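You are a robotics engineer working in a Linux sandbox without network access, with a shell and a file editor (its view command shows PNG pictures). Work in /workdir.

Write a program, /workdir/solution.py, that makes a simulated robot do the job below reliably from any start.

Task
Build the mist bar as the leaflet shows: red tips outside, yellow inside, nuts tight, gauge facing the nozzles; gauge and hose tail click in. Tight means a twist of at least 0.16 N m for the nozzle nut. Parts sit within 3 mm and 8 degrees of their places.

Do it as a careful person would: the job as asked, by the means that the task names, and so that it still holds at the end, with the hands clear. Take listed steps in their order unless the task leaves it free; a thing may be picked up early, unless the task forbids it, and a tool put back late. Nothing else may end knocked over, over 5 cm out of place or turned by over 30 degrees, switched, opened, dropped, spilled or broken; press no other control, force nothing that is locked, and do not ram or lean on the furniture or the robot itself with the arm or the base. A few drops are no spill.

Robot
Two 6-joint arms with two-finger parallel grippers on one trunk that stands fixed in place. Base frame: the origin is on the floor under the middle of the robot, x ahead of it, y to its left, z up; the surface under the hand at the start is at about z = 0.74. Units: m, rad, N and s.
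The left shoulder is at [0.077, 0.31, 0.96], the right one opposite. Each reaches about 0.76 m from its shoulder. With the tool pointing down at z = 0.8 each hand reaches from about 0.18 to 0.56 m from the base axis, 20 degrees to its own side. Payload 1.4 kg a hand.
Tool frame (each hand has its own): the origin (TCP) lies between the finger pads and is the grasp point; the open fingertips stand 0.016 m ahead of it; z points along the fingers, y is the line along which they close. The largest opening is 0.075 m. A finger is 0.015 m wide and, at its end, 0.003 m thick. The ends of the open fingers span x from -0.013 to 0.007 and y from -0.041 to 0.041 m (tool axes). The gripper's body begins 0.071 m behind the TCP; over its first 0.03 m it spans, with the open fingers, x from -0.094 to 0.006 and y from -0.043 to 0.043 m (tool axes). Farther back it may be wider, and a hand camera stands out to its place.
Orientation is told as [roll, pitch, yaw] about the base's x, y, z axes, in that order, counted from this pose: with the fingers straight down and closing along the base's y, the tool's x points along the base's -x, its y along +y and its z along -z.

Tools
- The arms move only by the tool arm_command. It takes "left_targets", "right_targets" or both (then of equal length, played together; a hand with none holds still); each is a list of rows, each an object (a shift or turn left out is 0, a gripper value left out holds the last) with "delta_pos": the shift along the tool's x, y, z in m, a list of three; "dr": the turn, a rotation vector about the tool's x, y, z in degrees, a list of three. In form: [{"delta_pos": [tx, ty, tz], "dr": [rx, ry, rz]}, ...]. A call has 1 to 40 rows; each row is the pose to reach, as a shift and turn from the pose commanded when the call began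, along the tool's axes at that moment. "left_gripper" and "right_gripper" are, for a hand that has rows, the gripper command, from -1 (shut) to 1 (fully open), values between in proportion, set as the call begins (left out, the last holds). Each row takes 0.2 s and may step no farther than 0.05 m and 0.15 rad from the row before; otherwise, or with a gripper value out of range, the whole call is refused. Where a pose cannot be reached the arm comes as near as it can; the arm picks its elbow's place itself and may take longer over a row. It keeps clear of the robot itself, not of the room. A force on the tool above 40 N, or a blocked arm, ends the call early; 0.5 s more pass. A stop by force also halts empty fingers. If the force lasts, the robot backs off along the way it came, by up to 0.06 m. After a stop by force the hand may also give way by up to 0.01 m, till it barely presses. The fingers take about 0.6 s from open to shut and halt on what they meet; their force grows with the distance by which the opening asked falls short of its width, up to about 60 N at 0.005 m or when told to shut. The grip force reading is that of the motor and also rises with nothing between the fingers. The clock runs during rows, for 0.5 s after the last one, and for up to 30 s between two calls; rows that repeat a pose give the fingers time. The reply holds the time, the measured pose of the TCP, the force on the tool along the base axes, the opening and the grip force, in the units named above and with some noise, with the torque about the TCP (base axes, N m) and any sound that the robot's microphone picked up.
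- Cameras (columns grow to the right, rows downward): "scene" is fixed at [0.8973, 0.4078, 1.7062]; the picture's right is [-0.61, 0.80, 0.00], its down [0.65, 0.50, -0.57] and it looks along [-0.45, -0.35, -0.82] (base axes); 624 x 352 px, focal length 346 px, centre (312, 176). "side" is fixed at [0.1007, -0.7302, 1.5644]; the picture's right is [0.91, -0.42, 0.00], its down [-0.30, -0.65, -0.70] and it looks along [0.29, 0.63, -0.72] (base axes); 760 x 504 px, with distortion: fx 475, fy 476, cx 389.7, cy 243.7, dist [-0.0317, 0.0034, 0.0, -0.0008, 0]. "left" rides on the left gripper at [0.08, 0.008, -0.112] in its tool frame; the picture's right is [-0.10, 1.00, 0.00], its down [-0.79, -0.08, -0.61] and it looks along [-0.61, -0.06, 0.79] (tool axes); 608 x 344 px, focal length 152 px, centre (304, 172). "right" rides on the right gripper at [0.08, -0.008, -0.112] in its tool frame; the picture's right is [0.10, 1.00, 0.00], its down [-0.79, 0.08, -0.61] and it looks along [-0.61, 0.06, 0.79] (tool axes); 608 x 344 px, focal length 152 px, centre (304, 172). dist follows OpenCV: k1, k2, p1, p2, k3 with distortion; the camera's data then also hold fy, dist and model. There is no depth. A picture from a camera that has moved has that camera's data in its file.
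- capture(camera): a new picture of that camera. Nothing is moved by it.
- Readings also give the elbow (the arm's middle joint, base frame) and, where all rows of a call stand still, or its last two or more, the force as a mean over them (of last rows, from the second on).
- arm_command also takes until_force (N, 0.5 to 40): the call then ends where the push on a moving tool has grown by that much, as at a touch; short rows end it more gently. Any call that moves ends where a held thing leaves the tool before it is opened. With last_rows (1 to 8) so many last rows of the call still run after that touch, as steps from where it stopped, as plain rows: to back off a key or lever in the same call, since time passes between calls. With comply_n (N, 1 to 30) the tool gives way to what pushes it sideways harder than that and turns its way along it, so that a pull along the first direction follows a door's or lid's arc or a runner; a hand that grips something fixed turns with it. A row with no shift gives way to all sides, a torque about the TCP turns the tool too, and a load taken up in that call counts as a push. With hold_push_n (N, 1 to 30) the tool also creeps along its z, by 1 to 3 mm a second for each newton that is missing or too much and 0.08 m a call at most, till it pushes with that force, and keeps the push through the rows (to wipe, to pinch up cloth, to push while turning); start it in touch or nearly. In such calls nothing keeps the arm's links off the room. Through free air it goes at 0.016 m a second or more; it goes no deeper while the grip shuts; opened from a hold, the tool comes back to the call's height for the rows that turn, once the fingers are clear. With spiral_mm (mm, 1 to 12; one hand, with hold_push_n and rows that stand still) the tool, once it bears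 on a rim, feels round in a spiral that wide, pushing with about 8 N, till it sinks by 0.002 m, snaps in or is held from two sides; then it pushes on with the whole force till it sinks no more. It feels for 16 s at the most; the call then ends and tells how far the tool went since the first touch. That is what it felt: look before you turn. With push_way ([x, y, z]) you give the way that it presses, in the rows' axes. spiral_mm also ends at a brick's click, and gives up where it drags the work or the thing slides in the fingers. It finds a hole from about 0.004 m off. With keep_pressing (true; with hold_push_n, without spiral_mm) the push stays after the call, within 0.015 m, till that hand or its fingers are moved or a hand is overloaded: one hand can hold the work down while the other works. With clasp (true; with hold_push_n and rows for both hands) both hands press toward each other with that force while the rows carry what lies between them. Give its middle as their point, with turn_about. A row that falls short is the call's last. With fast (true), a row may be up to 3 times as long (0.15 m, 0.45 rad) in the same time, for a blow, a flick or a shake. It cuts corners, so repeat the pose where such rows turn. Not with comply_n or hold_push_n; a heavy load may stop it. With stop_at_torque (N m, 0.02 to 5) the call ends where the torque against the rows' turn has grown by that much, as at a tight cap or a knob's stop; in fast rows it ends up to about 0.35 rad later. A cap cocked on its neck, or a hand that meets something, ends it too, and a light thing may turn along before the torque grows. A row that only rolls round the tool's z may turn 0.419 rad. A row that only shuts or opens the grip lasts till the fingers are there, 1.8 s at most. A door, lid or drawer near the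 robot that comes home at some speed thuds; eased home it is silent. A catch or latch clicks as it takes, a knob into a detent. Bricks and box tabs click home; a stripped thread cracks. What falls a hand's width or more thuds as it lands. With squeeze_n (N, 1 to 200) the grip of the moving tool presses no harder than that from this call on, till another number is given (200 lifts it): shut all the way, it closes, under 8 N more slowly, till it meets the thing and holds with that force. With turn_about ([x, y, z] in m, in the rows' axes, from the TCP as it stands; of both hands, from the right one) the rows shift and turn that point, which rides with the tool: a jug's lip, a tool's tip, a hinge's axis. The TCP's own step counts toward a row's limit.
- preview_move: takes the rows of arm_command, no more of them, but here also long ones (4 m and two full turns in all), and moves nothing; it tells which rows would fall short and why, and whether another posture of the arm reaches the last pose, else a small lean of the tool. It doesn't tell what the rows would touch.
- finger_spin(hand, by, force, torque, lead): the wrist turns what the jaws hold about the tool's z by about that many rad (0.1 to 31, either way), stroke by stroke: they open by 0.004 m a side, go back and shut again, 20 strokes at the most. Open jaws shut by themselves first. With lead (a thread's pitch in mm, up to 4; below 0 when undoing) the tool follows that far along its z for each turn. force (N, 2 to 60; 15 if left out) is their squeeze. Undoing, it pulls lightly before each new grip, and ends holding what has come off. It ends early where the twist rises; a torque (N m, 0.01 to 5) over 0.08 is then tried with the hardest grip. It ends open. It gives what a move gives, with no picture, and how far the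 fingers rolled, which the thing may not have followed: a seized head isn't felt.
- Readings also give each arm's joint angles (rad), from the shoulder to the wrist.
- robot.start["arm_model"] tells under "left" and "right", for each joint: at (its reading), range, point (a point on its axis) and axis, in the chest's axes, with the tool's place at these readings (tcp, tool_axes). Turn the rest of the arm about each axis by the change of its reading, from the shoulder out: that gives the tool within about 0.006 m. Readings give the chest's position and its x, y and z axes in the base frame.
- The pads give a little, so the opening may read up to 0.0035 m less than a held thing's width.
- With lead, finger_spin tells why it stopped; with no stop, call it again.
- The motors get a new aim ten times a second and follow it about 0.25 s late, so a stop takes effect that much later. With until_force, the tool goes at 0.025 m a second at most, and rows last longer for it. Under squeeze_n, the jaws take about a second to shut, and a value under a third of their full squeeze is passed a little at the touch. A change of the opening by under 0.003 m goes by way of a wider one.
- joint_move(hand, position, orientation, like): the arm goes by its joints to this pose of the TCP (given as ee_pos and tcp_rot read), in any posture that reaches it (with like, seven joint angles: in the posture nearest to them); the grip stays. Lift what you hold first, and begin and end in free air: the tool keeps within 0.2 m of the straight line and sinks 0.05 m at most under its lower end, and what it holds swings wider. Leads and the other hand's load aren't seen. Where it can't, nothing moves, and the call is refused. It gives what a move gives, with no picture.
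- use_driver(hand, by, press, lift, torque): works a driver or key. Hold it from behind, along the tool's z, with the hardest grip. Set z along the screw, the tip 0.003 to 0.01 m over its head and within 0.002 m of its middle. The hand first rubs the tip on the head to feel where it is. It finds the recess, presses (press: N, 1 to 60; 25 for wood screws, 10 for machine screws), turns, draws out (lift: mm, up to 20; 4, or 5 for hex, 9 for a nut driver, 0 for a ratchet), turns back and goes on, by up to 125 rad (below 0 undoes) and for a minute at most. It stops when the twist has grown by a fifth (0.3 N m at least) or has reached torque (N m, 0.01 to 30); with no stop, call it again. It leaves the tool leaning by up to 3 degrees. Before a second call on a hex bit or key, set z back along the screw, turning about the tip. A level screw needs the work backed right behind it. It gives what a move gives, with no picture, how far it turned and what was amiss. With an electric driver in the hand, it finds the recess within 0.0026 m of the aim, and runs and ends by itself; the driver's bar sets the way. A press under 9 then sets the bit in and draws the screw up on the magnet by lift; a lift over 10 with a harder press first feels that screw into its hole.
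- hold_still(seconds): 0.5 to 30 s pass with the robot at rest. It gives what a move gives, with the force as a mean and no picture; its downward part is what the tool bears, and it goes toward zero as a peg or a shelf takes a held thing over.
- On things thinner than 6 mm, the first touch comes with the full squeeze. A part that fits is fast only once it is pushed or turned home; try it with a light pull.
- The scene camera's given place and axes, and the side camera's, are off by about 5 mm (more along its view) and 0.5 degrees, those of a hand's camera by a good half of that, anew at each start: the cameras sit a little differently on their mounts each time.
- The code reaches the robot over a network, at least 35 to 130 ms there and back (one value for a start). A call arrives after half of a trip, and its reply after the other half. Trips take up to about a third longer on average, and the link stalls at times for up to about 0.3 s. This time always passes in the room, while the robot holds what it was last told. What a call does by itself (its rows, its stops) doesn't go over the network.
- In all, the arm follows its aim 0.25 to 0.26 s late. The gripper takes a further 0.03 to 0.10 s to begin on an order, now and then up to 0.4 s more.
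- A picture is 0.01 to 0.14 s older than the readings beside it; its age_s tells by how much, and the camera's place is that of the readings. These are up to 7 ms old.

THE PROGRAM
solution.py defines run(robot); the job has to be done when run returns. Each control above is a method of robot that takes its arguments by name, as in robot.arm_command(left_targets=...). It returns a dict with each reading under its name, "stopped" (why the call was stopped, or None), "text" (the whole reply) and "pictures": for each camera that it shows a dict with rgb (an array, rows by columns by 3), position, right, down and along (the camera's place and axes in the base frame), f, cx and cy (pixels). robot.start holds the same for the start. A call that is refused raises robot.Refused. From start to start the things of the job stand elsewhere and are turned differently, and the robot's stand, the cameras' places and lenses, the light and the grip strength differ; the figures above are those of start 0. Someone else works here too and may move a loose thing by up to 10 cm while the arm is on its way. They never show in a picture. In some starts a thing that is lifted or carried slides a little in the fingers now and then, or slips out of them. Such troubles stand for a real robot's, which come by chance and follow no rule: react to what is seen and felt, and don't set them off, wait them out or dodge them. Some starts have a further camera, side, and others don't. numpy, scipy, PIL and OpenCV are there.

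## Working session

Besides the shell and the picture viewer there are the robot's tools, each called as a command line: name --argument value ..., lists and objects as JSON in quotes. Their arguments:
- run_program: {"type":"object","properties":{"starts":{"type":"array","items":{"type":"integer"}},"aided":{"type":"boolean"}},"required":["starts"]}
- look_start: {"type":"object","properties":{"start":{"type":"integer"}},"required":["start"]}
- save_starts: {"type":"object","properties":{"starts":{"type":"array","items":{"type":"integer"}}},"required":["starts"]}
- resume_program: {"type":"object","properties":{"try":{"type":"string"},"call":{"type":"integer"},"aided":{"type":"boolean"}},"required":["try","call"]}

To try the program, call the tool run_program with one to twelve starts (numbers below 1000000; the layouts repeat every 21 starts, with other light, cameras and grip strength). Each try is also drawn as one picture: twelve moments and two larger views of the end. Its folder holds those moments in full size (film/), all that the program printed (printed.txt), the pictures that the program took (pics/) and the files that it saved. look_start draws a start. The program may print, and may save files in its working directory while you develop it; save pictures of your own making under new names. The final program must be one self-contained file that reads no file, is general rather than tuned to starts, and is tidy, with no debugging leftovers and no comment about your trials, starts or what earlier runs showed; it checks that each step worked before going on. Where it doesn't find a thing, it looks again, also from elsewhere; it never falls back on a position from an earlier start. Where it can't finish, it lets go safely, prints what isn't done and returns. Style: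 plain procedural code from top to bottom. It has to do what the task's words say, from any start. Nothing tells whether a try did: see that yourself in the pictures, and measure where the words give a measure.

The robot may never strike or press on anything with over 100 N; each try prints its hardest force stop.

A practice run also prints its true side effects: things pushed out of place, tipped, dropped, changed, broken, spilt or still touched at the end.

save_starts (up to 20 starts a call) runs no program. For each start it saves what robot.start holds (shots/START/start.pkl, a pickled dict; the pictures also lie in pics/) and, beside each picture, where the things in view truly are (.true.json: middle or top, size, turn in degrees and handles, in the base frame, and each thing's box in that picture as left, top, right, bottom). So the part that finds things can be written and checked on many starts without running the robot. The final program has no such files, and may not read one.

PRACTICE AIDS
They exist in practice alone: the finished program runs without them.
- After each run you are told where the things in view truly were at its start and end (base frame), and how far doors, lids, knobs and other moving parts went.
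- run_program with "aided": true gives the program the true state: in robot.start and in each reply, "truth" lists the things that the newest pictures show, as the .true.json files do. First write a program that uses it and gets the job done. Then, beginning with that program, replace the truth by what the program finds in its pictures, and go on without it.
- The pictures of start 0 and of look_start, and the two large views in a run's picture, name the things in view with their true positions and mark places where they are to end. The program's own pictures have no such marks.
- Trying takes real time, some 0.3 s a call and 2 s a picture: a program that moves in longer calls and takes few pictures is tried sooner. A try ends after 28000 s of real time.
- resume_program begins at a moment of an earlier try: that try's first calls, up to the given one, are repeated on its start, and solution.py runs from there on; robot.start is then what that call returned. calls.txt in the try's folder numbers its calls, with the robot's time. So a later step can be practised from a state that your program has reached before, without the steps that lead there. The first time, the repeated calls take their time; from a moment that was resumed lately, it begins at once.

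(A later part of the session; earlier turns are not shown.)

```bash
cd /workdir; cat src/a_base.py src/b_shapes.py
```

```text
"""Builds the mist bar: strainers, red and yellow tips, nuts, hose tail, gauge.

The manifold serves as the calibration target for both arms and all cameras.
Every loose part is found by its colour, measured from close by, carried (by way
of a free spot on the table if it must be turned or handed over) and felt into
its port.  Poses are 4 x 4 matrices; units are m, rad and N, shapes are in mm.
"""
import functools
import itertools
from types import SimpleNamespace as Record

import cv2
import numpy as np
from scipy.spatial.transform import Rotation


# ---------------------------------------------------------------- geometry

def norm(v):
    return np.linalg.norm(v, axis=-1)


def frame(p=(0, 0, 0), R=np.eye(3)):
    p = np.asarray(p, float)
    T = np.zeros(np.broadcast_shapes(p.shape[:-1], R.shape[:-2]) + (4, 4))
    T[..., :3, :3], T[..., :3, 3], T[..., 3, 3] = R, p, 1
    return T


def up(z):
    return frame(np.multiply.outer(z, [0, 0, 1]))


def turn(axis, angle):
    i, j = {"x": (1, 2), "y": (2, 0), "z": (0, 1)}[axis]
    T = np.zeros(np.shape(angle) + (4, 4)) + np.eye(4)
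    T[..., i, i] = T[..., j, j] = np.cos(angle)
    T[..., j, i] = np.sin(angle)
    T[..., i, j] = -T[..., j, i]
    return T


def inv(T):
    R = np.swapaxes(T[..., :3, :3], -1, -2)
    return frame(-(R @ T[..., :3, 3:])[..., 0], R)


def apply(T, points):
    return np.asarray(points) @ T[:3, :3].T + T[:3, 3]


def apply_all(poses, points):
    return points @ np.swapaxes(poses[..., :3, :3], -1, -2) + poses[..., None, :3, 3]


def shift(d):
    """Pose from a translation and a rotation vector."""
    return frame(d[..., :3], Rotation.from_rotvec(d[..., 3:]).as_matrix())


def unshift(T):
    return np.concatenate([T[..., :3, 3], Rotation.from_matrix(T[..., :3, :3]).as_rotvec()], -1)


def about(point, T):
    """The turn T, carried out about a point."""
    return frame(point) @ T @ frame(-np.asarray(point))


def lean(T):
    return np.arccos(np.clip(T[2, 2], -1, 1))


def spread(*sigmas):
    return np.diag(np.hstack(sigmas) ** 2)


def doubt_at(T, *sigmas):
    """Covariance of a body's pose, given along and about the axes of a frame T within it."""
    A = np.kron(np.eye(2), T[:3, :3])
    A[:3, 3:] = np.cross(T[:3, 3], T[:3, :3].T).T
    return A @ spread(*sigmas) @ A.T


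# ---------------------------------------------------------------- the arms

HANDS = ("left", "right")
BASE = {"left": np.array([.06, .3, .96]), "right": np.array([.06, -.3, .96])}
UPPER, FORE, CRANK = .264, np.hypot(.245, .06), np.arctan2(.06, .245)
FLANGE = turn("y", np.pi / 2) @ frame([.044, 0, .1664])
LOW = np.array([-2.583, -1.535, CRANK + .2, -1.535, -1.535, -2.059])
HIGH = np.array([2.583, 2.059, 3.054, 1.535, 1.535, 2.059])
STIFFNESS = np.array([80, 80, 80, 10, 10, 10.])
FRICTION = np.array([4, 14, 13, 12, 8, 6]) / 1e3    # how far a joint's reading trails its command
PLAY = np.array([5, 0, 0, 0, 0, 0]) / 1e3           # how far a link may lie below its reading
DOWN = np.diag([-1., 1, -1, 1])
PINCH = .011                                        # grasp point, ahead of the TCP


def forward(hand, q):
    return (frame(BASE[hand]) @ turn("z", q[..., 0]) @ frame([.02, 0, 0]) @ turn("y", q[..., 1])
            @ up(UPPER) @ turn("y", q[..., 2] - np.pi / 2) @ frame([.245, 0, .06])
            @ turn("y", q[..., 3]) @ frame([.074, 0, 0]) @ turn("z", -q[..., 4])
            @ turn("x", q[..., 5]) @ FLANGE)


def inverse(hand, T):
    """Joint angles for tool poses; beyond reach the elbow comes out under its limit."""
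    wrist = T @ inv(FLANGE)
    p = wrist[..., :3, 3] - BASE[hand]
    swing = np.arctan2(p[..., 1], p[..., 0])
    M = turn("z", -swing) @ wrist
    pitch = np.arctan2(-M[..., 2, 0], M[..., 0, 0])
    r = norm(p[..., :2]) - .02 - .074 * np.cos(pitch)
    z = p[..., 2] + .074 * np.sin(pitch)
    c = (r * r + z * z - UPPER ** 2 - FORE ** 2) / (2 * UPPER * FORE)
    bend = np.arccos(np.clip(c, -1, 1))
    shoulder = np.arctan2(r, z) - np.arctan2(FORE * np.sin(bend), UPPER + FORE * np.cos(bend))
    return np.stack([swing, shoulder, bend + CRANK, pitch - shoulder - bend - CRANK + np.pi / 2,
                     -np.arcsin(np.clip(M[..., 1, 0], -1, 1)),
                     np.arctan2(-M[..., 1, 2], M[..., 1, 1])], -1)


def limited(q):
    """Joint angles kept in range; an elbow that must bend more leaves the hand's direction alone."""
    extra = np.maximum(LOW[2] - q[..., 2:3], 0)
    return np.clip(q + extra * [0, -.489, 1, -.511, 0, 0], LOW, HIGH)


def jacobian(hand, q):
    """Motion of the tool, in its own axes, for each joint."""
    return unshift(inv(forward(hand, q)) @ forward(hand, q + 1e-6 * np.eye(6))).T * 1e6


def pinch(point, heading, tilt):
    """Tool pose with its grasp point at point, leaning by tilt toward heading."""
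    return frame(point) @ turn("z", heading) @ turn("y", -tilt) @ DOWN @ up(-PINCH)


def bearing(hand, point):
    return np.arctan2(point[1] - BASE[hand][1], point[0] - BASE[hand][0])


def finger(side, gap):
    """Corners of a finger in the tool frame."""
    return np.array([(x, side * (gap / 2 + y), z)
                     for back, thick, z in ((-.004, .003, .016), (-.094, .03, -.071))
                     for x in (back, .007) for y in (0, thick)])


# ---------------------------------------------------------------- shapes

def rod(radius, z0, z1, colour=None, x=0, y=0, bores=(0, 0)):
    return Record(T=frame(np.array([x, y, (z0 + z1) / 2]) / 1e3), round=True, colour=colour,
                  half=np.array([radius, radius, (z1 - z0) / 2]) / 1e3, bores=bores)


def block(x, y, half_x, half_y, z0, z1, colour=None):
    return Record(T=frame(np.array([x, y, (z0 + z1) / 2]) / 1e3), round=False, colour=colour,
                  half=np.array([half_x, half_y, (z1 - z0) / 2]) / 1e3, bores=None)


def placed(T, solids):
    return [Record(**{**vars(s), "T": T @ s.T}) for s in solids]


def corners(solids):
    square = np.array(list(itertools.product((-1, 1), repeat=3)))
    ring = np.array([(np.cos(a), np.sin(a), z) for a in np.arange(12) * np.pi / 6 for z in (-1, 1)])
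    return np.vstack([apply(s.T, (ring if s.round else square) * s.half) for s in solids])


def distance(solid, points):
    """Signed distance of points from a solid."""
    p = np.abs(apply(inv(solid.T), points))
    if solid.round:
        d = np.stack([np.hypot(p[..., 0], p[..., 1]), p[..., 2]], -1) - solid.half[1:]
    else:
        d = p - solid.half
    return norm(np.maximum(d, 0)) + np.minimum(d.max(-1), 0)


def entry(solids, eye, rays):
    """Where rays from eye enter each solid, in units of their length; inf where they miss."""
    T, h = np.array([s.T for s in solids]), np.array([s.half for s in solids])[..., None] - 2e-4
    R = np.swapaxes(T[:, :3, :3], 1, 2)
    o, d = R @ (eye - T[:, :3, 3])[..., None], R @ rays.T + 1e-12
    a, b = (-h - o) / d, (h - o) / d
    near, far = np.minimum(a, b).max(1), np.maximum(a, b).min(1)
    A, B, C = ((u * v)[:, :2].sum(1) for u, v in ((d, d), (d, o), (o, o)))
    radius = np.array([[s.half[0] - 2e-4 if s.round else 9] for s in solids])
    root = np.sqrt(np.maximum(B * B - A * (C - radius ** 2), 0))
    near, far = np.maximum(near, (-B - root) / A), np.minimum(far, (root - B) / A)
    return np.where(far > np.maximum(near, 0), near, np.inf)


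TABLE = .74
NOZZLES = (-87, -29, 29, 87)
MANIFOLD = ([block(0, -21, 119, 17, 12, 44), block(0, 47, 80.6, 16, 12, 44),
             block(0, 13.5, 11.7, 17.5, 16, 39),
             block(-98, 0, 16, 67, 0, 10), block(98, 0, 16, 67, 0, 10),
             rod(10.5, 44, 60, "yellow", -58, 47, (4.7, 0)),
             rod(12, 44, 55.7, None, 58, 47), rod(13, 55.7, 60, "blue", 58, 47, (6.6, 0))]
            + [rod(11.5, 44, 58.4, "yellow", x, -21) for x in NOZZLES]
            + [rod(9.5, 58.4, 70, None, x, -21, (6, 0)) for x in NOZZLES])
LEAFLET = placed(turn("x", np.radians(60)), [block(0, 150, 210, 150, 0, 3)])
BOARD = [block(0, 0, 128, 133, 0, 8)]
HOLDERS = ([rod(11.5, 8, 18, None, 0, 30, (6.5, 0))],
           [rod(9.5, 8, 21, None, 0, 85, (5, 0))]
           + [rod(11, 8, 18, None, x, -85, (6, 0)) for x in (-90, -30, 30, 90)]
           + [rod(9.5, 8, 12, None, x, -7, (4.5, 0)) for x in (-90, -30, 30, 90)])


def spray_tip(colour):
    return Record(body=[rod(4.1, .6, 4, colour), rod(8.5, 4, 6.5, colour), rod(5.25, 6.5, 17.9, colour)],
                  colour=colour, mark=.009, hold=.0173, widths=[.011], lying=103,
                  rims=[.004], rest=0, play=.001, weight=0)


# A part's origin is its foot.  mark: height of its coloured bulk; hold: height of the grasp;
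# widths: the openings at which it is held; lying: its lean in degrees when it lies; play: how far
# off it still enters its port; weight: in N.  Heights above its seat: rims, where a miss stops it;
# rest, where it sits before it is screwed down.
KINDS = {
    "strainer": Record(body=[rod(5.5, 1, 22), rod(8.25, 22, 30.8, "green", bores=(4.8, 0))],
                       colour="green", mark=.0265, hold=.0265, widths=[.0165], lying=83,
                       rims=[.022], rest=0, play=.0012, weight=0),
    "red tip": spray_tip("red"),
    "yellow tip": spray_tip("yellow"),
    "nut": Record(body=[rod(14, 0, 22, "black", bores=(6.3, 10))],
                  colour="black", mark=.011, hold=.014, widths=[.028], lying=90,
                  rims=[.011, .019], rest=.005, play=.0015, weight=.05),
    "hose tail": Record(body=[rod(6, 0, 14), rod(12, 14, 32, "blue"), rod(5, 32, 56)],
                        colour="blue", mark=.023, hold=.026, widths=[.0225], lying=90,
                        rims=[.014], rest=0, play=.0012, weight=.2),
    "gauge": Record(body=[rod(4.5, 0, 14, "yellow"), block(0, 0, 7, 7, 14, 29, "yellow")]
                    + placed(up(.054) @ turn("x", np.pi / 2), [rod(25, -11, 11)]),
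                    colour="yellow", mark=.018, hold=.057, widths=[.0216, .049], lying=90,
                    rims=[.014], rest=0, play=.001, weight=.7),
}
ON_RIM = 68                                         # the lean of a gauge that lies on its rim

# The leaflet's steps in their order: a kind of part and its seat on the manifold.
STEPS = [(kind, frame(np.array([x, y, z]) / 1e3)) for kind, xs, y, z in (
    ("strainer", NOZZLES, -21, 48), ("red tip", (-87, 87), -21, 75),
    ("yellow tip", (-29, 29), -21, 75), ("nut", NOZZLES, -21, 63),
    ("hose tail", (58,), 47, 46), ("gauge", (-58,), 47, 46)) for x in xs]
```

```bash
cd /workdir; cat src/c_see.py src/d_calib.py
```

```text
# ---------------------------------------------------------------- pictures

OPPONENT = np.array([[.33, .33, .33], [1.5, -1.5, 0], [.75, .75, -1.5]], np.float32)


def ramp(x, zero, one):
    return np.clip((x - zero) / (one - zero), 0, 1)


def colour_maps(rgb):
    """How well each pixel agrees with each colour, from 0 to 1."""
    log = np.log(rgb + 8)
    a, b = log[..., 0] - log[..., 1], log[..., 1] - log[..., 2]
    wood = (a + b > .33) & (np.abs(a - .23) < .14) & (np.abs(b - .3) < .14)
    if wood.mean() > .05:                           # the table top gives the white balance
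        a, b = a - np.median(a[wood]) + .23, b - np.median(b[wood]) + .3
    light = rgb.max(-1)
    around = cv2.medianBlur(cv2.resize(light, None, fx=.25, fy=.25).astype(np.uint8), 21)
    shade = light / (cv2.resize(around, light.shape[::-1]) + np.float32(5))
    return {"green": ramp(a, -.12, -.38) * ramp(b, 0, .12),
            "red": ramp(a, .5, .85) * ramp(b - a, .1, -.2),
            "yellow": ramp(b, .55, .85) * ramp(a, -.15, 0) * ramp(b - a, .05, .25),
            "blue": ramp(b, -.15, -.4) * ramp(a, .05, -.1),
            "black": ramp(shade, .62, .42) * ramp(np.abs(a) + np.abs(b), .65, .4),
            "wood": ramp(a + b, .32, .42) * ramp(a, .5, .4) * ramp(b, .6, .5)}


def develop(camera, picture):
    """A view: a camera's data, and its picture's tones, colour maps and usable pixels in 64ths."""
    K = np.array([[picture["f"], 0, picture["cx"] - .5],
                  [0, picture.get("fy", picture["f"]), picture["cy"] - .5], [0, 0, 1]])
    rgb = np.ascontiguousarray(picture["rgb"])
    if picture.get("dist") is not None:
        rgb = cv2.undistort(rgb, K, np.array(picture["dist"], float))
    smooth = cv2.GaussianBlur(rgb.astype(np.float32), (0, 0), .6)
    U, _, V = np.linalg.svd(np.array([picture[k] for k in ("right", "down", "along")]).T)
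    return Record(camera=camera, K=K, told=frame(picture["position"], U @ V),
                  rgb=rgb,  #D
                  tones=np.int16(smooth @ OPPONENT.T * 64), free=np.full(rgb.shape[:2], 64, np.uint8),
                  maps={colour: np.uint8(m * 64) for colour, m in colour_maps(smooth).items()})


def pixels(view, points):
    """Pixel positions of points that are given in the camera's frame."""
    return points @ view.K[:2].T / np.maximum(points[..., 2:], 1e-3)


def rays(view, uv):
    return np.concatenate([uv, np.ones_like(uv[..., :1])], -1) @ (
        view.pose[:3, :3] @ np.linalg.inv(view.K)).T


def sample(image, uv, method=cv2.INTER_LINEAR):
    if not uv.size:
        return np.zeros(uv.shape[:-1] + image.shape[2:])
    flat = uv.reshape(len(uv), -1, 2).astype(np.float32)
    values = cv2.remap(image, flat, None, method, borderMode=cv2.BORDER_REPLICATE)
    return values.reshape(uv.shape[:-1] + image.shape[2:]) / np.float32(64)


def in_sight(view, points):
    """Which points, given in the world, fall on usable pixels."""
    seen = apply(inv(view.pose), points)
    uv = pixels(view, seen)
    inside = (uv > 2).all(-1) & (uv < np.array(view.free.shape[::-1]) - 3).all(-1)
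    return inside & (seen[..., 2] > .015) & (sample(view.free, uv) > .5)


def within(view, mask):
    """The same view with other usable pixels."""
    return Record(**{**vars(view), "free": mask})


def blot(view, mask, points):
    """Clears the outline of points, given in the camera's frame, from a mask."""
    ahead, behind = points[points[:, 2] > .02], points[points[:, 2] <= .02]
    cuts = [a + (b - a) * (a[2] - .02) / (a[2] - b[2]) for a in ahead for b in behind]
    if len(ahead):
        uv = np.round(pixels(view, np.vstack([ahead] + cuts))).astype(np.int32)
        cv2.fillConvexPoly(mask, cv2.convexHull(uv), 0)


def evenly(count):
    n = max(1, round(count))
    return (np.arange(n) + .5) / n * 2 - 1


@functools.cache
def solid_edges(half, bores, step):
    """Samples of a solid's edges: place, direction, and the normals of the two faces there."""
    rows, axes = [], np.eye(3)
    if bores is None:
        for i, sj, sk in itertools.product(range(3), (-1, 1), (-1, 1)):
            u, v = sj * axes[i - 1], sk * axes[i - 2]
            rows += [((u + v + s * axes[i]) * half, axes[i], u, v) for s in evenly(1.4 * half[i] / step)]
    for end, bore in zip((axes[2], -axes[2]), bores or ()):
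        for radius in (half[0], bore / 1e3) if bore else half[:1]:
            for a in evenly(max(10, 2 * np.pi * radius / step)) * np.pi:
                out = np.array([np.cos(a), np.sin(a), 0])
                rows.append((radius * out + end * half, np.cross(end, out), end,
                             out if radius == half[0] else end))
    return np.array(rows)


def outline(view, solids, others):
    """Visible edge points of solids: places, pixels, outward normals and inner colours."""
    eye, to_camera, rows = view.pose[:3, 3], inv(view.pose), []
    for solid in solids:
        middle, R, h = solid.T[:3, 3], solid.T[:3, :3], solid.half
        pixel = (middle - eye) @ view.pose[:3, 2] / view.K[0, 0]
        step = round(max(min(2 * pixel, .008), .0016, h.max() / 30), 3)
        edges, e = solid_edges(tuple(h), solid.bores, step), (eye - middle) @ R
        faces = (((e - edges[:, :1]) * edges[:, 2:]).sum(2) > 0).sum(1)
        p, d, rim = edges[faces > 0, 0], edges[faces > 0, 1], faces[faces > 0] == 1
        if solid.round:
            aside = np.arccos(h[0] / max(np.hypot(e[0], e[1]), h[0]))
            limbs = [(h[0] * np.cos(a), h[0] * np.sin(a), h[2] * s) for s in evenly(2 * h[2] / step)
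                     for a in np.arctan2(e[1], e[0]) + np.array([-aside, aside])]
            p, d = np.vstack([p, limbs]), np.vstack([d, [(0, 0, 1)] * len(limbs)])
            rim = np.append(rim, [True] * len(limbs))
        rows.append((p @ R.T + middle, d @ R.T, p @ R.T, np.where(rim, solid.colour or "any", "")))
    p, d, out, colour = (np.concatenate(column) for column in zip(*rows))
    keep = in_sight(view, p) & (entry(solids + others, eye, p - eye) > 1).all(0)
    uv, ahead, outer = pixels(view, apply(to_camera, np.stack([p, p + 1e-4 * d, p + .01 * out])))
    normal = (ahead - uv)[:, ::-1] * [1, -1]
    normal *= (np.sign(((outer - uv) * normal).sum(1) + 1e-15) / (norm(normal) + 1e-12))[:, None]
    return p[keep], uv[keep], normal[keep], colour[keep]


def edge_evidence(view, uv, normal, colour, reach):
    """Offsets and strengths of the picture's edges along each normal."""
    s = np.arange(-np.ceil(reach) - 1.5, np.ceil(reach) + 1.6, .5)
    line = uv[:, None] + s[:, None] * normal[:, None]
    tones = sample(view.tones, line, cv2.INTER_CUBIC)
    slope = norm(tones[:, 3:-1] - tones[:, 1:-3])
    a, b, c = slope[:, :-2], slope[:, 1:-1], slope[:, 2:]
    peak = (b > a) & (b >= c)
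    strength = peak * b * b / (b * b + 64)
    for name in set(colour) & set(view.maps):
        inside = sample(view.maps[name], line[colour == name])
        strength[colour == name] *= np.clip(1.5 * inside[:, :-6], .15, 1)
    return s[3:-3] + peak * .25 * (a - c) / np.minimum(a - 2 * b + c, -1e-6), strength


def fit(views, body, T, doubt, widths, others=(), start=None):
    """Moves a body from the pose T, of covariance doubt, onto the edges in the views.

    widths are the matching tolerances in pixels, from coarse to fine.  A seventh unknown
    is how far blur swells the silhouette.  score tells what share of it found an edge."""
    prior, stiffness = T, np.diag([0] * 6 + [8.])
    stiffness[:6, :6] = np.linalg.inv(doubt)
    T, d = T if start is None else start, np.zeros(7)
    for width in widths:
        rows = []
        for view in views:
            p, uv, normal, colour = outline(view, placed(T, body), list(others))
            if len(p):
                to_camera = inv(view.pose)
                c = apply(to_camera, p)
                g = np.c_[normal, -(normal * c[:, :2]).sum(1) / c[:, 2]] * view.K[0, 0] / c[:, 2:]
                g = g @ (to_camera @ T)[:3, :3]
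                rows.append((np.c_[g, np.cross(apply(inv(T), p), g), colour != ""],
                             *edge_evidence(view, uv, normal, colour, 2.5 * width)))
        if not rows:
            return Record(T=prior, doubt=doubt, score=0, count=0)
        J, offset, strength = (np.concatenate(column) for column in zip(*rows))
        d[:6], pull = 0, stiffness[:, :6] @ unshift(inv(prior) @ T)
        for _ in range(6):
            match = strength * np.exp(-.5 * ((offset - (J @ d)[:, None]) / width) ** 2)
            total = match.sum(1)
            weight = 1 / (total + .25) / max(width, 1) ** 2
            left = np.linalg.inv(J.T * (weight * total) @ J + stiffness)
            d = left @ (J.T @ (weight * (match * offset).sum(1)) - pull)
        T = T @ shift(d[:6])
    return Record(T=T, doubt=left[:6, :6], score=match.max(1).mean(), count=len(J))


# ---------------------------------------------------------------- calibration
# One Kalman filter holds, for each arm, its joint offsets, base pose and camera mount;
# the mounts of the fixed cameras; and the manifold's place and turn on the table.

SLOT = {"left": slice(0, 18), "right": slice(18, 36), "scene": slice(36, 42),
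        "side": slice(42, 48), "manifold": slice(48, 51)}
ARM_DOUBT = np.array([10, 25, 10, 55, 55, 55, 14, 10, 6, 6, 20, 1, 2, 2, 4, 5, 5, 5]) / 1e3
CAMERA_DOUBT = np.repeat([.008, .01], 3)
PLACE_DOUBT = np.array([.2, .2, 1])
SHAKE = np.repeat([.0007, .004], 3)                 # of a hand camera, from view to view
FINGERTIP = np.array([(5, 0, 16), (5, 1.8, 16), (-4, 0, 16), (7, 6.5, -4), (-19, 0, -4)]) / 1e3


def tool_pose(x, hand, q):
    error = x[..., SLOT[hand]]
    return about(BASE[hand], shift(error[..., 6:12])) @ forward(hand, q + error[..., :6])


def joints_for(w, hand, T):
    error = w.x[SLOT[hand]]
    return inverse(hand, about(BASE[hand], inv(shift(error[6:12]))) @ T) - error[:6]


def tool(w, hand):
    return tool_pose(w.x, hand, w.arm[hand].q)


def camera_pose(x, view):
    T = tool_pose(x, view.camera, view.q) @ view.mount if view.camera in HANDS else view.told
    return T @ shift(x[..., SLOT[view.camera]][..., -6:])


def manifold_pose(x):
    place = x[..., SLOT["manifold"]]
    return frame(place * [1, 1, 0] + [0, 0, TABLE]) @ turn("z", place[..., 2])


def blobs(view, colour):
    mask = (np.minimum(view.maps[colour], view.free) > 32).astype(np.uint8)
    _, _, stats, middles = cv2.connectedComponentsWithStats(
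        cv2.morphologyEx(mask, cv2.MORPH_CLOSE, np.ones((3, 3))))
    return middles[1:][stats[1:, cv2.CC_STAT_AREA] >= 4]


def on_level(view, uv, z):
    d = rays(view, uv)
    return view.pose[:3, 3] + d * (z - view.pose[2, 3]) / np.minimum(d[..., 2:], -1e-3)


def landmarks(w):
    """The places and colours of the six ports as they look now, in the manifold's frame."""
    capped = [round(seat[0, 3] * 1e3) for kind, seat in w.fitted.values() if kind == "nut"]
    places = [(x, -21, 75 if x in capped else 55) for x in NOZZLES] + [(-58, 47, 55), (58, 47, 60)]
    return np.array(places) / 1e3, ["black" if x in capped else "yellow" for x in NOZZLES] + ["yellow", "blue"]


def spot_manifold(view, places, colours):
    """Rough poses of the manifold, from the pattern of its ports."""
    uv = [blobs(view, colour) for colour in colours]
    spots = [on_level(view, u, TABLE + z) @ [1, 1j, 0] for u, z in zip(uv, places[:, 2])]
    marks, guesses = places @ [1, 1j, 0], []
    if not all(map(len, spots)):
        return []
    for i, j in itertools.combinations(range(6), 2):
        gain = (spots[j] - spots[i][:, None]) / (marks[j] - marks[i])
        for a, b in np.argwhere(np.abs(np.abs(gain) - 1.05) < .35):
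            misses = [np.abs(spots[k] - spots[i][a] - gain[a, b] * (marks[k] - marks[i]))
                      for k in range(6)]
            trust = np.exp(-(np.array([m.min() for m in misses]) / .01) ** 2)
            if trust.sum() > 3.6:
                guesses.append((trust, np.array([u[m.argmin()] for u, m in zip(uv, misses)]),
                                spots[i][a] - gain[a, b] * marks[i], np.angle(gain[a, b])))
    poses = []
    for trust, seen, middle, yaw in sorted(guesses, key=lambda g: -g[0].sum())[:20]:
        T, d = frame([middle.real, middle.imag, TABLE]) @ turn("z", yaw), np.zeros(6)
        prior = np.linalg.inv(spread(.1, .1, .02, .06, .06, .3))
        for _ in range(4):
            near = inv(view.pose) @ T @ shift(d + 1e-6 * np.eye(7, 6))
            e = ((pixels(view, apply_all(near, places)) - seen) * trust[:, None]).reshape(7, -1)
            J = (e[:6] - e[6]).T * 1e6
            d -= np.linalg.solve(J.T @ J + prior, J.T @ e[6] + prior @ d)
        if all(np.abs(T @ shift(d) - other).max() > .1 for other in poses):
            poses.append(T @ shift(d))
    return poses[:3]


def true_colours(view, solids, others=()):
    """Along rays that meet coloured solids, how well the view shows the colour that is due."""
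    points = np.vstack([(corners([s]) + s.T[:3, 3]) / 2 for s in solids if s.colour])
    points, eye = points[in_sight(view, points)], view.pose[:3, 3]
    first = entry([*solids, *others], eye, points - eye).argmin(0)
    due = np.array([s.colour or "" for s in solids] + [""] * len(others))[first]
    uv = pixels(view, apply(inv(view.pose), points))
    return np.concatenate([sample(shown, uv[due == colour]) for colour, shown in view.maps.items()])


def expectation(w, x, view):
    """The manifold's pose in a view, its Jacobian in the filter's state, and its covariance."""
    states = x + 1e-6 * np.eye(len(x) + 1, len(x))
    seen = inv(camera_pose(states, view)) @ manifold_pose(states)
    H = unshift(inv(seen[-1]) @ seen[:-1]).T * 1e6
    shake = H[:, SLOT[view.camera]][:, -6:] * SHAKE
    return seen[-1], H, H @ w.P @ H.T + shake @ shake.T


def calibrate(w, view, search=False):
    """Measures the manifold in a view, if it can be made out there, and updates the filter."""
    view.pose, view.manifold, view.clarity, best = camera_pose(w.x, view), None, 0, Record(score=0)
    state, place, believed = w.x.copy(), SLOT["manifold"], manifold_pose(w.x)
    w.P[place, place] += spread(.0003, .0003, .001)
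    doubt, (places, colours) = expectation(w, state, view)[2], landmarks(w)
    tries = [(believed, doubt, 3), (believed, doubt + spread(.005, .005, 0, 0, 0, .05), 5)]
    if search:
        tries += [(T, spread([.01] * 3, [.05] * 3), 3) for T in spot_manifold(view, places, colours)]
    for T, prior, width in tries:
        if in_sight(view, apply(T, places)).sum() < 3:
            continue
        found = fit([view], MANIFOLD, T, prior, (width, .6 * width, 1.2, .7), placed(T, fitted_solids(w)))
        shown = true_colours(view, placed(found.T, MANIFOLD + fitted_solids(w)))
        step = unshift(inv(believed) @ found.T)
        moved, impossible = (step @ np.linalg.solve(doubt + 3 * found.doubt + slack, step) > 60
                             for slack in (0, spread(9, 9, .001, .002, .002, .15)))
        log("     try", "%.2f" % found.score, found.count, "%.2f" % (shown.sum() / (len(shown) + 20)), (step * 1e3).round(1), moved, impossible) if DBG.verbose else 0  #D
        if (found.score > max(.38 if moved else .3, best.score + .025) and not impossible
                and shown.sum() > .33 * (len(shown) + 20)):
            best, found.moved = found, moved
    if not best.score:
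        log("   cal", view.camera, "none")  #D
        return
    step = unshift(inv(believed) @ best.T)  #D
    log("   cal", view.camera, "%.2f" % best.score, best.count, (step * 1e3).round(1), "MOVED" * int(best.moved), "chi %.0f" % (step @ np.linalg.solve(doubt, step)))  #D
    if best.moved:
        state[place] = *best.T[:2, 3], np.arctan2(best.T[1, 0], best.T[0, 0])
        w.P[place], w.P[:, place] = 0, 0
        w.P[place, place] = spread(PLACE_DOUBT)
    w.x, seen = state, inv(view.pose) @ best.T
    for _ in range(3):
        expected, H, doubt = expectation(w, w.x, view)
        gain = w.P @ H.T @ np.linalg.inv(doubt + 3 * best.doubt)
        w.x = state + gain @ (unshift(inv(expected) @ seen) + H @ (w.x - state))
    w.P -= gain @ H @ w.P
    w.P = (w.P + w.P.T) / 2
    view.pose = camera_pose(w.x, view)
    view.manifold, view.on_manifold = view.pose @ seen, inv(seen)
    view.clarity = best.score * in_sight(view, apply(view.manifold, places)).mean()


def calibrate_fingers(w, views):
    """Tells the filter where a hand camera sees its own fingertips, in the mean of its views."""
    view, hand, steps = views[0], views[0].camera, np.arange(-200, 200) / 10
    states = w.x + 1e-6 * np.eye(len(w.x) + 1, len(w.x))
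    from_tool = inv(view.mount @ shift(states[:, SLOT[hand]][:, -6:]))
    due = pixels(view, apply_all(from_tool, FINGERTIP[:1]))[:, 0]
    light = sample(np.mean([v.tones[..., 0] for v in views], 0, np.float32),
                   due[-1] + np.stack(np.meshgrid(steps, steps), -1), cv2.INTER_CUBIC)
    shape = np.ones_like(light)
    for side in (-1, 1):
        uv = pixels(view, apply(from_tool[-1], (FINGERTIP + [0, w.arm[hand].gap / 2, 0]) * [1, side, 1]))
        cv2.fillConvexPoly(shape, cv2.convexHull(np.round((uv - due[-1]) * 10 + 200).astype(np.int32)), 0)
    _, score, _, corner = cv2.minMaxLoc(cv2.matchTemplate(
        light, cv2.GaussianBlur(shape, (0, 0), 8)[160:270, 90:310], cv2.TM_CCOEFF_NORMED))
    log("   fingers", hand, round(score, 2), np.array(corner) / 10 - [9, 16])  #D
    if score > .75:
        H = (due[:-1] - due[-1]).T * 1e6
        gain = w.P @ H.T @ np.linalg.inv(H @ w.P @ H.T + spread(.1, .1))
        w.x = w.x + gain @ (np.array(corner) / 10 - [9, 16])
        w.P -= gain @ H @ w.P


def fitted_solids(w):
    """The parts that are in their ports, in the manifold's frame."""
    return [s for kind, seat in w.fitted.values() for s in placed(seat, KINDS[kind].body)]
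```

```bash
cd /workdir; cat src/e_move.py src/f_survey.py
```

```text
# ---------------------------------------------------------------- moving

TRUNK = [block(0, 0, 135, 420, 860, 905), rod(70, 0, 1500)] + [
    rod(50, 905, 1000, None, 60, y) for y in (-300, 300)]
RUN_UP = np.array([.014, 0, 0, 0, .015, .015])
SIDE = {"left": 1, "right": -1}


def hand_shape(w, hand, gap, load=True):
    """Spheres that outline a hand with its camera and its load: rows of x, y, z, radius."""
    spheres = []
    for side, s in itertools.product((-1, 1), (0, .07, .16, .28, .43, .6, .8, 1)):
        tip, root = finger(side, gap).reshape(2, 2, 2, 3)
        back, front = tip + s * (root - tip)
        spheres += [(*p, .004 * s) for p in np.linspace(back, front, int(3 + 4 * s)).reshape(-1, 3)]
    spheres += [(x, y, -.085, .017) for x in (-.08, -.056, -.032, -.008) for y in (-.03, 0, .03)]
    spheres += [(-.044, 0, z, .038) for z in (-.11, -.14, -.17)]
    spheres += [(x, 0, -.112, .012) for x in (0, .02, .04, .06)]
    spheres += [(.088, .008 * SIDE[hand], -.122, .018)]
    part = w.arm[hand].part
    if load and part:
        spheres += [(*p, 0) for p in corners(placed(part.grasp, KINDS[part.kind].body))]
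    return np.array(spheres)


def obstacles(w, without=None):
    solids = TRUNK + w.furniture + placed(manifold_pose(w.x), MANIFOLD + fitted_solids(w))
    return solids + [s for p in w.parts if p is not without for s in placed(p.T, KINDS[p.kind].body)]


def clearance(poses, shape, solids):
    """Free room, up to 3 cm, round a shape at each of the poses."""
    points = apply_all(poses, shape[:, :3]).reshape(-1, 3)
    order = np.argsort(points[:, 1])
    ys, room = points[order, 1], points[:, 2] - TABLE
    for solid in solids:
        middle, reach = solid.T[:3, 3], np.abs(solid.T[:3, :3]) @ solid.half + .06
        near = order[slice(*np.searchsorted(ys, [middle[1] - reach[1], middle[1] + reach[1]]))]
        near = near[(np.abs(points[near] - middle) < reach).all(1)]
        if len(near):
            room[near] = np.minimum(room[near], distance(solid, points[near]))
    return np.minimum((room.reshape(*poses.shape[:-2], len(shape)) - shape[:, 3]).min(-1), .03)


def leeway(w, hand, poses):
    """How far the joints are from their limits, and the arm from swinging into the trunk."""
    q = joints_for(w, hand, poses)
    return np.minimum(np.minimum(q - LOW, HIGH - q).min(-1), 1.2 + SIDE[hand] * q[..., 0])


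def explain(hand, told, q):
    """The joint angles near the coarse reading q that give the finer reading of the pose."""
    scale = np.repeat([1e4, 2.5e3], 3)
    J = jacobian(hand, q) * scale[:, None]
    error = unshift(inv(forward(hand, q)) @ told) * scale
    return q + np.linalg.solve(J.T @ J + np.eye(6) / .0015 ** 2, J.T @ error)


def read(w, reply):
    w.reply = reply
    w.heard += str(reply.get("heard") or "")
    for hand, arm in w.arm.items():
        q = np.array(reply[hand + "_joint angles"])[[0, 1, 3, 4, 5, 6]] - [0, 0, 0, 0, np.pi / 2, 0]
        q[[0, 4, 5]] *= -SIDE[hand]
        turned = Rotation.from_euler("xyz", reply[hand + "_tcp_rot"]).as_matrix()
        arm.told = frame(reply[hand + "_ee_pos"], turned) @ DOWN
        arm.reading, arm.gap = explain(hand, arm.told, q), reply[hand + "_finger_gap"]
        arm.q = np.clip(arm.q, arm.reading - PLAY, arm.reading)


def command(w, hand, aims, opening=None, **options):
    """Sends joint aims as rows; False if the arm was stopped or fell short."""
    arm, rows = w.arm[hand], []
    for a, b in zip([arm.aim] + list(aims), aims):
        for n in itertools.count(1):
            q = limited(np.linspace(a, b, n + 1))
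            T = forward(hand, q)
            steps = unshift(inv(T[:-1]) @ T[1:])
            if norm(steps[:, :3]).max() < .04 and norm(steps[:, 3:]).max() < .135:
                break
        rows += list(q[1:])
    if opening is not None:
        options[hand + "_gripper"] = opening / .0375 - 1
    for k in range(0, len(rows), 40):
        q = np.array(rows[k:k + 40])
        options[hand + "_targets"] = [
            {"delta_pos": d[:3].tolist(), "dr": np.degrees(d[3:]).tolist()}
            for d in unshift(inv(forward(hand, arm.aim)) @ forward(hand, q))]
        try:
            reply = w.robot.arm_command(**options)
        except w.robot.Refused:
            log("   REFUSED", sys.exc_info()[1])  #D
            return False
        for aim in q:
            arm.aim, arm.q = aim, np.clip(arm.q, aim - arm.trail[1], aim - arm.trail[0])
        read(w, reply)
        note_call(w, hand, options)  #D
        if w.reply["stopped"] or any("out of reach" in key for key in w.reply):
            arm.aim, arm.adrift, arm.load = arm.q, True, 0
            return False
    return True


def anchor(w, hand):
    """Makes the commanded pose known again, as it is not after a stop."""
    arm = w.arm[hand]
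    for _ in range(3):
        aim = arm.q
        T = forward(hand, aim) @ DOWN
        try:
            read(w, w.robot.joint_move(
                hand=hand, position=T[:3, 3].tolist(), like=list(w.reply[hand + "_joint angles"]),
                orientation=Rotation.from_matrix(T[:3, :3]).as_euler("xyz").tolist()))
            arm.aim, arm.adrift = aim, bool(w.reply["stopped"])
            break
        except w.robot.Refused:
            log("   REFUSED", sys.exc_info()[1])  #D
            above = raised(w, hand, aim, .04)
            command(w, hand, [above, above * [.85, 1, 1, 1, 1, 1]])
    log("   anchor", hand, arm.adrift, ((arm.q - aim) * 1e3).round(1))  #D


def pressing(hand, q, point, force):
    """How far the soft joints must be aimed past q to press down with a point of the tool."""
    down = -force * forward(hand, q)[2, :3]
    return jacobian(hand, q).T @ np.r_[down, np.cross(point, down)] / STIFFNESS


def leads(w, hand, q):
    """How far each joint must be aimed past q to get there, going down and going up."""
    arm = w.arm[hand]
    weight = KINDS[arm.part.kind].weight if arm.part else 0
    return arm.trail - pressing(hand, q, [0, 0, PINCH], weight)


def follow(w, hand, path, opening=None, exact=False, load=0):
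    """Leads the joints along a path, each aimed ahead by as much as it is known to trail."""
    arm = w.arm[hand]
    lead, last, way, aims = arm.aim - arm.q - arm.load, arm.q, np.full(6, -1), [arm.aim]
    for q in path:
        moves = np.abs(q - last) > 7e-4
        way = np.where(moves, q > last, way)
        lead = np.where(moves, leads(w, hand, q)[way, range(6)], lead)
        last = np.where(moves, q, last)
        aims.append(q + lead + load)
    if exact:
        aims[-1:] = aims[-1] + np.outer([.55, .28, .1, 0], aims[-2] - aims[-1])
    arm.load = load
    arrived = command(w, hand, aims[1:], opening)
    note_follow(w, hand, path, lead, way, exact)  #D
    if arrived and exact and not np.any(load):
        j = np.flatnonzero(way >= 0)
        arm.trail[way[j], j] += .3 * np.clip(path[-1] - arm.q, -.008, .008)[j]
        arm.trail = np.clip(arm.trail, -.03, .03)
    return arrived


def inch(w, hand, step, extra=0):
    """Moves some joints by a small step, while the others rest in the middle of their friction."""
    arm = w.arm[hand]
    low, high = leads(w, hand, arm.q)
    lead, arm.load = (low + high) / 2 + np.sign(step) * ((high - low) / 2 + extra), 0
    return command(w, hand, [arm.q + lead + share * step for share in (.6, 1)])


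def nudge(w, hand, point, goal):
    """Brings a point of the tool to a goal close by, by three joints; returns the miss."""
    joints, step, extra = [1, 3, 4], np.zeros(6), np.full(6, -.002)
    for attempt in range(9):
        T, J = tool(w, hand), jacobian(hand, w.arm[hand].q)[:, joints]
        J, miss = T[:3, :3] @ (J[:3] + np.cross(J[3:].T, point).T), goal - apply(T, point)
        need = np.linalg.solve(J, miss)
        far = np.abs(need) * norm(J.T) > np.array([.0007, .0005, .0004]) * (1 + attempt / 8)
        if not far.any() or attempt == 8 or w.arm[hand].adrift:
            break
        extra[joints] += .5 * np.clip(need * np.sign(step[joints]), -.006, .003)
        step[joints] = far * need
        inch(w, hand, step, extra)
    log("     nudge", attempt, (miss * 1e3).round(1), (extra[joints] * 1e3).round(1))  #D
    return norm(miss)


def within_limits(w, hand, poses):
    return list(limited(joints_for(w, hand, poses)))


def vertical(w, hand, T, z0, z1, step):
    """Joint path from z0 to z1 above the pose T."""
    heights = np.linspace(z0, z1, int(np.ceil(abs(z1 - z0) / step + 1e-6)) + 1)[1:]
    return within_limits(w, hand, up(heights) @ T)


def run_up(w, hand, T):
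    """A short joint path into T that always takes up the joints' play from the same side."""
    shares = np.array([1, 1, .7, .4, 0])
    return list(within_limits(w, hand, up(.007 * shares) @ T) + np.outer(shares, RUN_UP))


def rise(w, hand, height, opening=None, step=.01):
    return follow(w, hand, vertical(w, hand, tool(w, hand), 0, height, step), opening)


def grip(w, hand, opening, rows=3, **options):
    """Works the fingers while the arm keeps its aim; returns their opening."""
    command(w, hand, [w.arm[hand].aim] * rows, opening, **options)
    return w.arm[hand].gap


def ease(w, hand, opening=None, **options):
    """Takes the strain off the arm where it stands."""
    arm = w.arm[hand]
    arm.load = 0
    command(w, hand, [arm.q + arm.trail.mean(0)] * 3, opening, **options)


def raised(w, hand, q, height):
    """Joint angles that lift the tool from where q has it, drawn in if it must be."""
    T = tool_pose(w.x, hand, q)
    back = np.outer([0, .01, .03, .06, .1], [-np.cos(q[0]), -np.sin(q[0]), 0])
    options = joints_for(w, hand, frame(back) @ up(height) @ T)
    return limited(options[np.argmax(options[:, 2] >= min(q[2], LOW[2]) - 1e-6)])


def travel(w, hand, T, opening=None):
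    """Takes a hand to the pose T along the lowest way that is clear."""
    arm = w.arm[hand]
    if w.busy not in (None, hand):
        park(w, w.busy)
    w.busy = hand
    if arm.adrift:
        anchor(w, hand)
    ending, solids = run_up(w, hand, T), obstacles(w)
    shape, ways = hand_shape(w, hand, max(arm.gap, opening or 0)), []
    ends = np.array([arm.q, ending[0]])
    poses = tool_pose(w.x, hand, ends)
    need = min(.016, clearance(poses, shape, solids).min() - .002)
    for level in poses[:, 2, 3].min() + np.array([0, .02, .04, .06, .08, .11, .15, .2]):
        a, b = (raised(w, hand, q, max(0, level - z)) for q, z in zip(ends, poses[:, 2, 3]))
        tucked = np.r_[(a[0] + b[0]) / 2, 0, 1.7, .9, 0, 0]
        for way in ([a, a, b], [a, a, tucked, b])[:1 + (len(ways) > 4)]:
            stops = [arm.q] + way + ending[:1]
            dense = np.vstack([np.linspace(p, q, int(np.abs(p - q).max() / .025) + 2)
                               for p, q in zip(stops, stops[1:])])
            ways.append((clearance(tool_pose(w.x, hand, dense), shape, solids).min(), way))
        room, way = max(ways, key=lambda entry: entry[0])
        if room >= need:
            break
    if room < max(need, .002): log("   TIGHT way", hand, round(room, 4), round(need, 4))  #D
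    return follow(w, hand, way[1:] + ending[1:] if np.allclose(way[-1], ending[0], atol=1e-3)
                  else way + ending, opening, exact=True)


def watch_pose(hand, swing, radius, height, tilt):
    swing *= SIDE[hand]
    return pinch([*BASE[hand][:2] + radius * np.array([np.cos(swing), np.sin(swing)]),
                  TABLE + height], swing, tilt)


def park(w, hand):
    travel(w, hand, watch_pose(hand, .7, .26, .21, .1))
    w.busy = None


def capture(w, camera):
    """Takes a picture once the arm is at rest, and masks the hand and its load in it."""
    for _ in range(5):
        reply = w.robot.capture(camera=camera)
        w.heard += str(reply.get("heard") or "")
        view = develop(camera, reply["pictures"][camera])
        view.bare = view.free
        if camera not in HANDS:
            note_view(w, view)  #D
            return view
        arm = w.arm[camera]
        q = explain(camera, view.told @ inv(arm.mount), arm.reading)
        if norm((forward(camera, q) - arm.told)[:3, 3]) < .003:
            break
        log("   MOVING", ((q - arm.q) * 1e3).round(1))  #D
        read(w, w.robot.hold_still(seconds=.5))
    arm.q = view.q = np.clip(arm.q, q - PLAY, q)
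    view.mount = arm.mount
    from_tool = inv(camera_pose(w.x, view)) @ tool(w, camera)
    palm = corners([block(-44, 0, 52, 55, -100, -69), rod(33, -140, -100, None, -44)])
    for points in (finger(-1, arm.gap), finger(1, arm.gap), palm):
        blot(view, view.bare, apply(from_tool, points))
    view.free = cv2.erode(view.bare, np.ones((7, 7)))
    for solid in placed(arm.part.grasp, KINDS[arm.part.kind].body) if arm.part else []:
        blot(view, view.free, apply(from_tool, corners([solid])))
    note_view(w, view)  #D
    return view


def look(w, camera, search=False):
    """Takes a picture, and refines the calibration if the manifold shows in it."""
    view = capture(w, camera)
    calibrate(w, view, search)
    return view


# ---------------------------------------------------------------- finding things

CELL = .004
GRID = np.stack(np.meshgrid(np.arange(.1, 1, CELL), np.arange(-.85, .85, CELL), [TABLE]), -1)[:, :, 0]
ON_TABLE = spread(.008, .008, .001, .003, .003, .04)


def from_above(views, colours, height):
    """For each colour, the share of the views that show it at a height over each cell."""
    points, total, votes = GRID + [0, 0, height], 200., dict.fromkeys(colours, 0.)
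    for view in views:
        seen = apply(inv(view.pose), points)
        uv, weight = pixels(view, seen), in_sight(view, points) * view.K[0, 0] / norm(seen)
        total = total + weight
        for colour in colours:
            votes[colour] = votes[colour] + weight * sample(view.maps[colour], uv)
    return {colour: (vote / total).astype(np.float32) for colour, vote in votes.items()}


def peaks(score, apart, least, most):
    """Cells of a map that are the best within a distance, the best first."""
    score, found = score.copy(), []
    while score.max() > least and len(found) < most:
        found.append(np.unravel_index(score.argmax(), score.shape))
        score[norm(GRID - GRID[found[-1]]) < apart] = -np.inf
    return found


def footprints(wood, patches, yaws, least):
    """Poses at which patches (weight, x0, x1, y0, y1) of bare and covered table fit best."""
    span = np.arange(-70, 71) * CELL
    across, along = np.meshgrid(span, span)
    scores = []
    for yaw in yaws:
        x, y = across * np.cos(yaw) + along * np.sin(yaw), along * np.cos(yaw) - across * np.sin(yaw)
        masks = [(x > x0) & (x < x1) & (y > y0) & (y < y1) for _, x0, x1, y0, y1 in patches]
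        kernel = sum(patch[0] * mask / mask.sum() for patch, mask in zip(patches, masks))
        scores.append(cv2.filter2D(wood, -1, kernel, borderType=cv2.BORDER_CONSTANT))
    best = np.argmax(scores, 0)
    return [frame(GRID[cell]) @ turn("z", yaws[best[cell]])
            for cell in peaks(np.max(scores, 0), .08, least, 6)]


def find_furniture(w, views):
    """Finds the table's outline, the leaflet, and the two boards with their holders."""
    wood = from_above(views, ["wood"], .004)["wood"]
    _, labels, stats, _ = cv2.connectedComponentsWithStats((wood > .6).astype(np.uint8))
    bare = labels == 1 + stats[1:, cv2.CC_STAT_AREA].argmax()
    hull = cv2.convexHull(cv2.findNonZero(bare.astype(np.uint8)))
    top = cv2.fillConvexPoly(np.zeros(bare.shape, np.uint8), hull, 1)
    w.table = cv2.distanceTransform(top, cv2.DIST_L2, 5) * CELL     # distance from its edge

    patches = [(1, -.21, .21, -.02, 0), (-1.6, -.21, .21, 0, .03),
               (.3, -.23, -.21, 0, .02), (.3, .21, .23, 0, .02)]
    leaflets = [fit(views, LEAFLET, T, 2 * ON_TABLE, (5, 3, 2, 1.2))
                for T in footprints(wood, patches, np.radians(np.arange(-160, -20, 2.5)), .4)]
    w.leaflet = placed(max(leaflets, key=lambda f: f.score).T, LEAFLET) if leaflets else []

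    w.furniture, w.boards = list(w.leaflet), []
    patches = [(-1, -.13, .13, -.13, .13)]
    for a, b in ((.13, .15), (-.15, -.13)):
        patches += [(.25, a, b, -.13, .13), (.25, -.13, .13, a, b)]
    boards = [fit(views, BOARD, T, ON_TABLE, (3, 2, 1.2))
              for T in footprints(wood, patches, np.radians(np.arange(0, 90, 3)), .3)]
    for board in sorted(boards, key=lambda b: -b.score):
        middle = board.T[:3, 3]
        if (board.score > .35 and all(distance(s, middle) > .09 for s in w.boards)
                and all(distance(s, middle + [0, 0, .17]) > .1 for s in w.leaflet)):
            options = [(fit(views, BOARD + rings, T, ON_TABLE / 9, (1,)), rings)
                       for T in board.T @ turn("z", np.arange(4) * np.pi / 2) for rings in HOLDERS]
            board, rings = max(options, key=lambda o: (o[0].score - .2) * o[0].count)
            w.boards += placed(board.T, BOARD)
            w.furniture += placed(board.T, BOARD + rings)
    log("furniture", len(w.leaflet), len(w.boards), len(w.furniture))  #D


def surface(w, point):
    on_board = any(distance(s, np.array([*point[:2], TABLE + .004])) < 0 for s in w.boards)
    return TABLE + .008 * on_board


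def underside(kind, T):
    return min(T[2, 3], corners(placed(T, KINDS[kind].body))[:, 2].min())


def resting(w, kind, point, yaw, tipped=0):
    """Pose of a part, tipped by so many degrees, that rests with its mark over a point."""
    axis = "y" if tipped == ON_RIM else "x"
    T = turn("z", yaw) @ turn(axis, np.radians(tipped)) @ up(-KINDS[kind].mark)
    return frame([*point[:2], surface(w, point) - underside(kind, T)]) @ T


def mark(part):
    return apply(part.T, [0, 0, KINDS[part.kind].mark])


def window(view, point, radius):
    """Pixels of a round patch about a point, and their distance from it in radii."""
    seen = apply(inv(view.pose), point)
    u = np.cross(seen, [0, 1, 0])
    axes = np.array([u, np.cross(seen, u)])
    steps = np.stack(np.meshgrid(*[np.linspace(-1, 1, 41)] * 2), -1).reshape(-1, 2)
    steps = steps[norm(steps) <= 1]
    patch = seen + radius * steps @ (axes / norm(axes)[:, None])
    usable = in_sight(view, apply(view.pose, patch))
    return pixels(view, patch)[usable], norm(steps)[usable]


def colour_middle(views, colour, point):
    """Triangulates the middle of the patch of a colour that lies near a point."""
    for radius in (.026, .02, .02):
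        A, b = np.eye(3) * .02, point * .02
        for view in views:
            uv, off = window(view, point, radius)
            weight = sample(view.maps[colour], uv) * (1 - off ** 4)
            if weight.sum() > 20:
                d = rays(view, weight @ uv / weight.sum())
                across = np.eye(3) - np.outer(d, d) / (d @ d)
                A, b = A + across, b + across @ view.pose[:3, 3]
        point = np.linalg.solve(A, b)
    return point


def overlap(views, kind, T, others):
    """How well the colour that a part would show at T matches the views, from 0 to 1."""
    spec, shares = KINDS[kind], []
    solids = placed(T, spec.body)
    for view in views:
        uv, _ = window(view, apply(T, [0, 0, spec.mark]), .024 if kind == "nut" else .02)
        if len(uv):
            depth = entry(solids + others, view.pose[:3, 3], rays(view, uv))
            first = np.where(np.isfinite(depth.min(0)), depth.argmin(0), -1)
            due = np.isin(first, [i for i, s in enumerate(solids) if s.colour == spec.colour])
            shown = sample(view.maps[spec.colour], uv)
            shares.append((2 * shown[due].sum(), due.sum() + shown[due | (first < 0)].sum()))
    both, either = np.sum(shares + [(0, 30)], 0)
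    return both / either


def screens(w, views, point, without=None):
    """The solids that may hide something at a point from the views."""
    sight = np.vstack([np.linspace(point, view.pose[:3, 3], 30) for view in views])
    return [s for s in obstacles(w, without) if distance(s, sight).min() < .025]


def locate(w, kind, views, point, without=None):
    """Finds how a part near a point stands, leans or lies."""
    spec, others = KINDS[kind], screens(w, views, point, without)
    point, yaws = colour_middle(views, spec.colour, point), np.arange(12) * np.pi / 6
    perched = min(distance(s, point) for s in placed(manifold_pose(w.x), MANIFOLD)) < .03
    ways = [(yaw, 0, .02, 0) for yaw in yaws[:6 if kind == "gauge" else 1]]
    ways += [(yaw, spec.lying, .06, .04) for yaw in yaws]
    if kind == "gauge":
        ways += [(yaw, ON_RIM, .1, .06) for yaw in yaws]
    else:
        ways += [(0, 180, .02, .06)] + [(yaw, 40, .3, .07) for yaw in yaws[::2]]
    results = []
    for yaw, tipped, wobble, unlikely in ways:
        T = resting(w, kind, point, yaw, tipped)
        start = up(point[2] - apply(T, [0, 0, spec.mark])[2]) @ T
        doubt = doubt_at(inv(start) @ frame(point), .005, .005, .005, wobble, wobble, .25)
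        found = fit(views, spec.body, start if perched else T, doubt, (3, 1.8, 1), others, start)
        found.kind, found.overlap = kind, overlap(views, kind, found.T, others)
        afloat = underside(kind, found.T) - surface(w, point)
        afloat = min(afloat, 0) if perched else afloat
        found.merit = found.score + found.overlap - unlikely - min(.2, 1500 * afloat ** 2)
        found.upright = tipped == 0 and not perched
        results.append(found)
    return max(results, key=lambda found: found.merit)


def troubles(w, part):
    """The failed tries at a part where it now is."""
    return [t for t in w.troubles if t.kind == part.kind and norm(t.place - mark(part)) < .02]


def credit(w, part):
    """How far a find is believed; the manifold's shadows and brass mimic parts."""
    x, y, _ = apply(inv(manifold_pose(w.x)), mark(part))
    return (part.merit + (part.kind == "hose tail") - .15 * len(troubles(w, part))
            - .5 * (abs(x) < .12 and -.04 < y < .065))


def find_parts(w, views, wanted):
    """Finds the loose parts; wanted lists the kind of each."""
    manifold, masked = placed(manifold_pose(w.x), MANIFOLD + fitted_solids(w)), []
    for view in views:
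        free = np.ones_like(view.free)
        for solid in w.leaflet + [s for s in manifold if s.round or s.colour]:
            blot(view, free, apply(inv(view.pose), corners([solid])))
        masked.append(within(view, view.free * cv2.erode(free, np.ones((3, 3)))))
    colours, heights = sorted({KINDS[kind].colour for kind in wanted}), np.arange(.008, .06, .009)
    layers, found, w.parts = [from_above(masked, colours, h) for h in heights], [], []
    for colour in colours:
        blur, tried = 2 if colour == "black" else 1, []
        votes = np.array([cv2.GaussianBlur(layer[colour], (0, 0), blur) for layer in layers])
        for cell in peaks(votes.max(0) * (w.table > 0), .02, .08, 50):
            point = GRID[cell] + [0, 0, heights[votes.argmax(0)[cell]]]
            seen = [(view, apply(inv(view.pose), [point])) for view in masked if in_sight(view, [point])]
            seen.sort(key=lambda s: -s[0].K[0, 0] / norm(s[1][0])
                      * (.2 + sample(s[0].maps[colour], pixels(*s))[0]))
            best = [view for view, _ in seen[:4]]
            point = colour_middle(best, colour, point)
            if len(best) > 1 and len(tried) < 14 and all(norm(point - p) > .012 for p in tried):
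                tried.append(point)
                found += [locate(w, kind, best, point) for kind in sorted(set(wanted))
                          if KINDS[kind].colour == colour]
    DBG.found = found  #D
    for part in sorted(found, key=lambda p: -credit(w, p)):
        taken = manifold + [s for p in w.parts for s in placed(p.T, KINDS[p.kind].body)]
        alike = [p for p in w.parts if p.kind == part.kind]
        if (part.merit > .7 and len(alike) < wanted.count(part.kind)
                and min(distance(s, mark(part)) for s in taken) > .003
                and all(norm(mark(part) - mark(p)) > .017 for p in alike)):
            w.parts.append(part)
```

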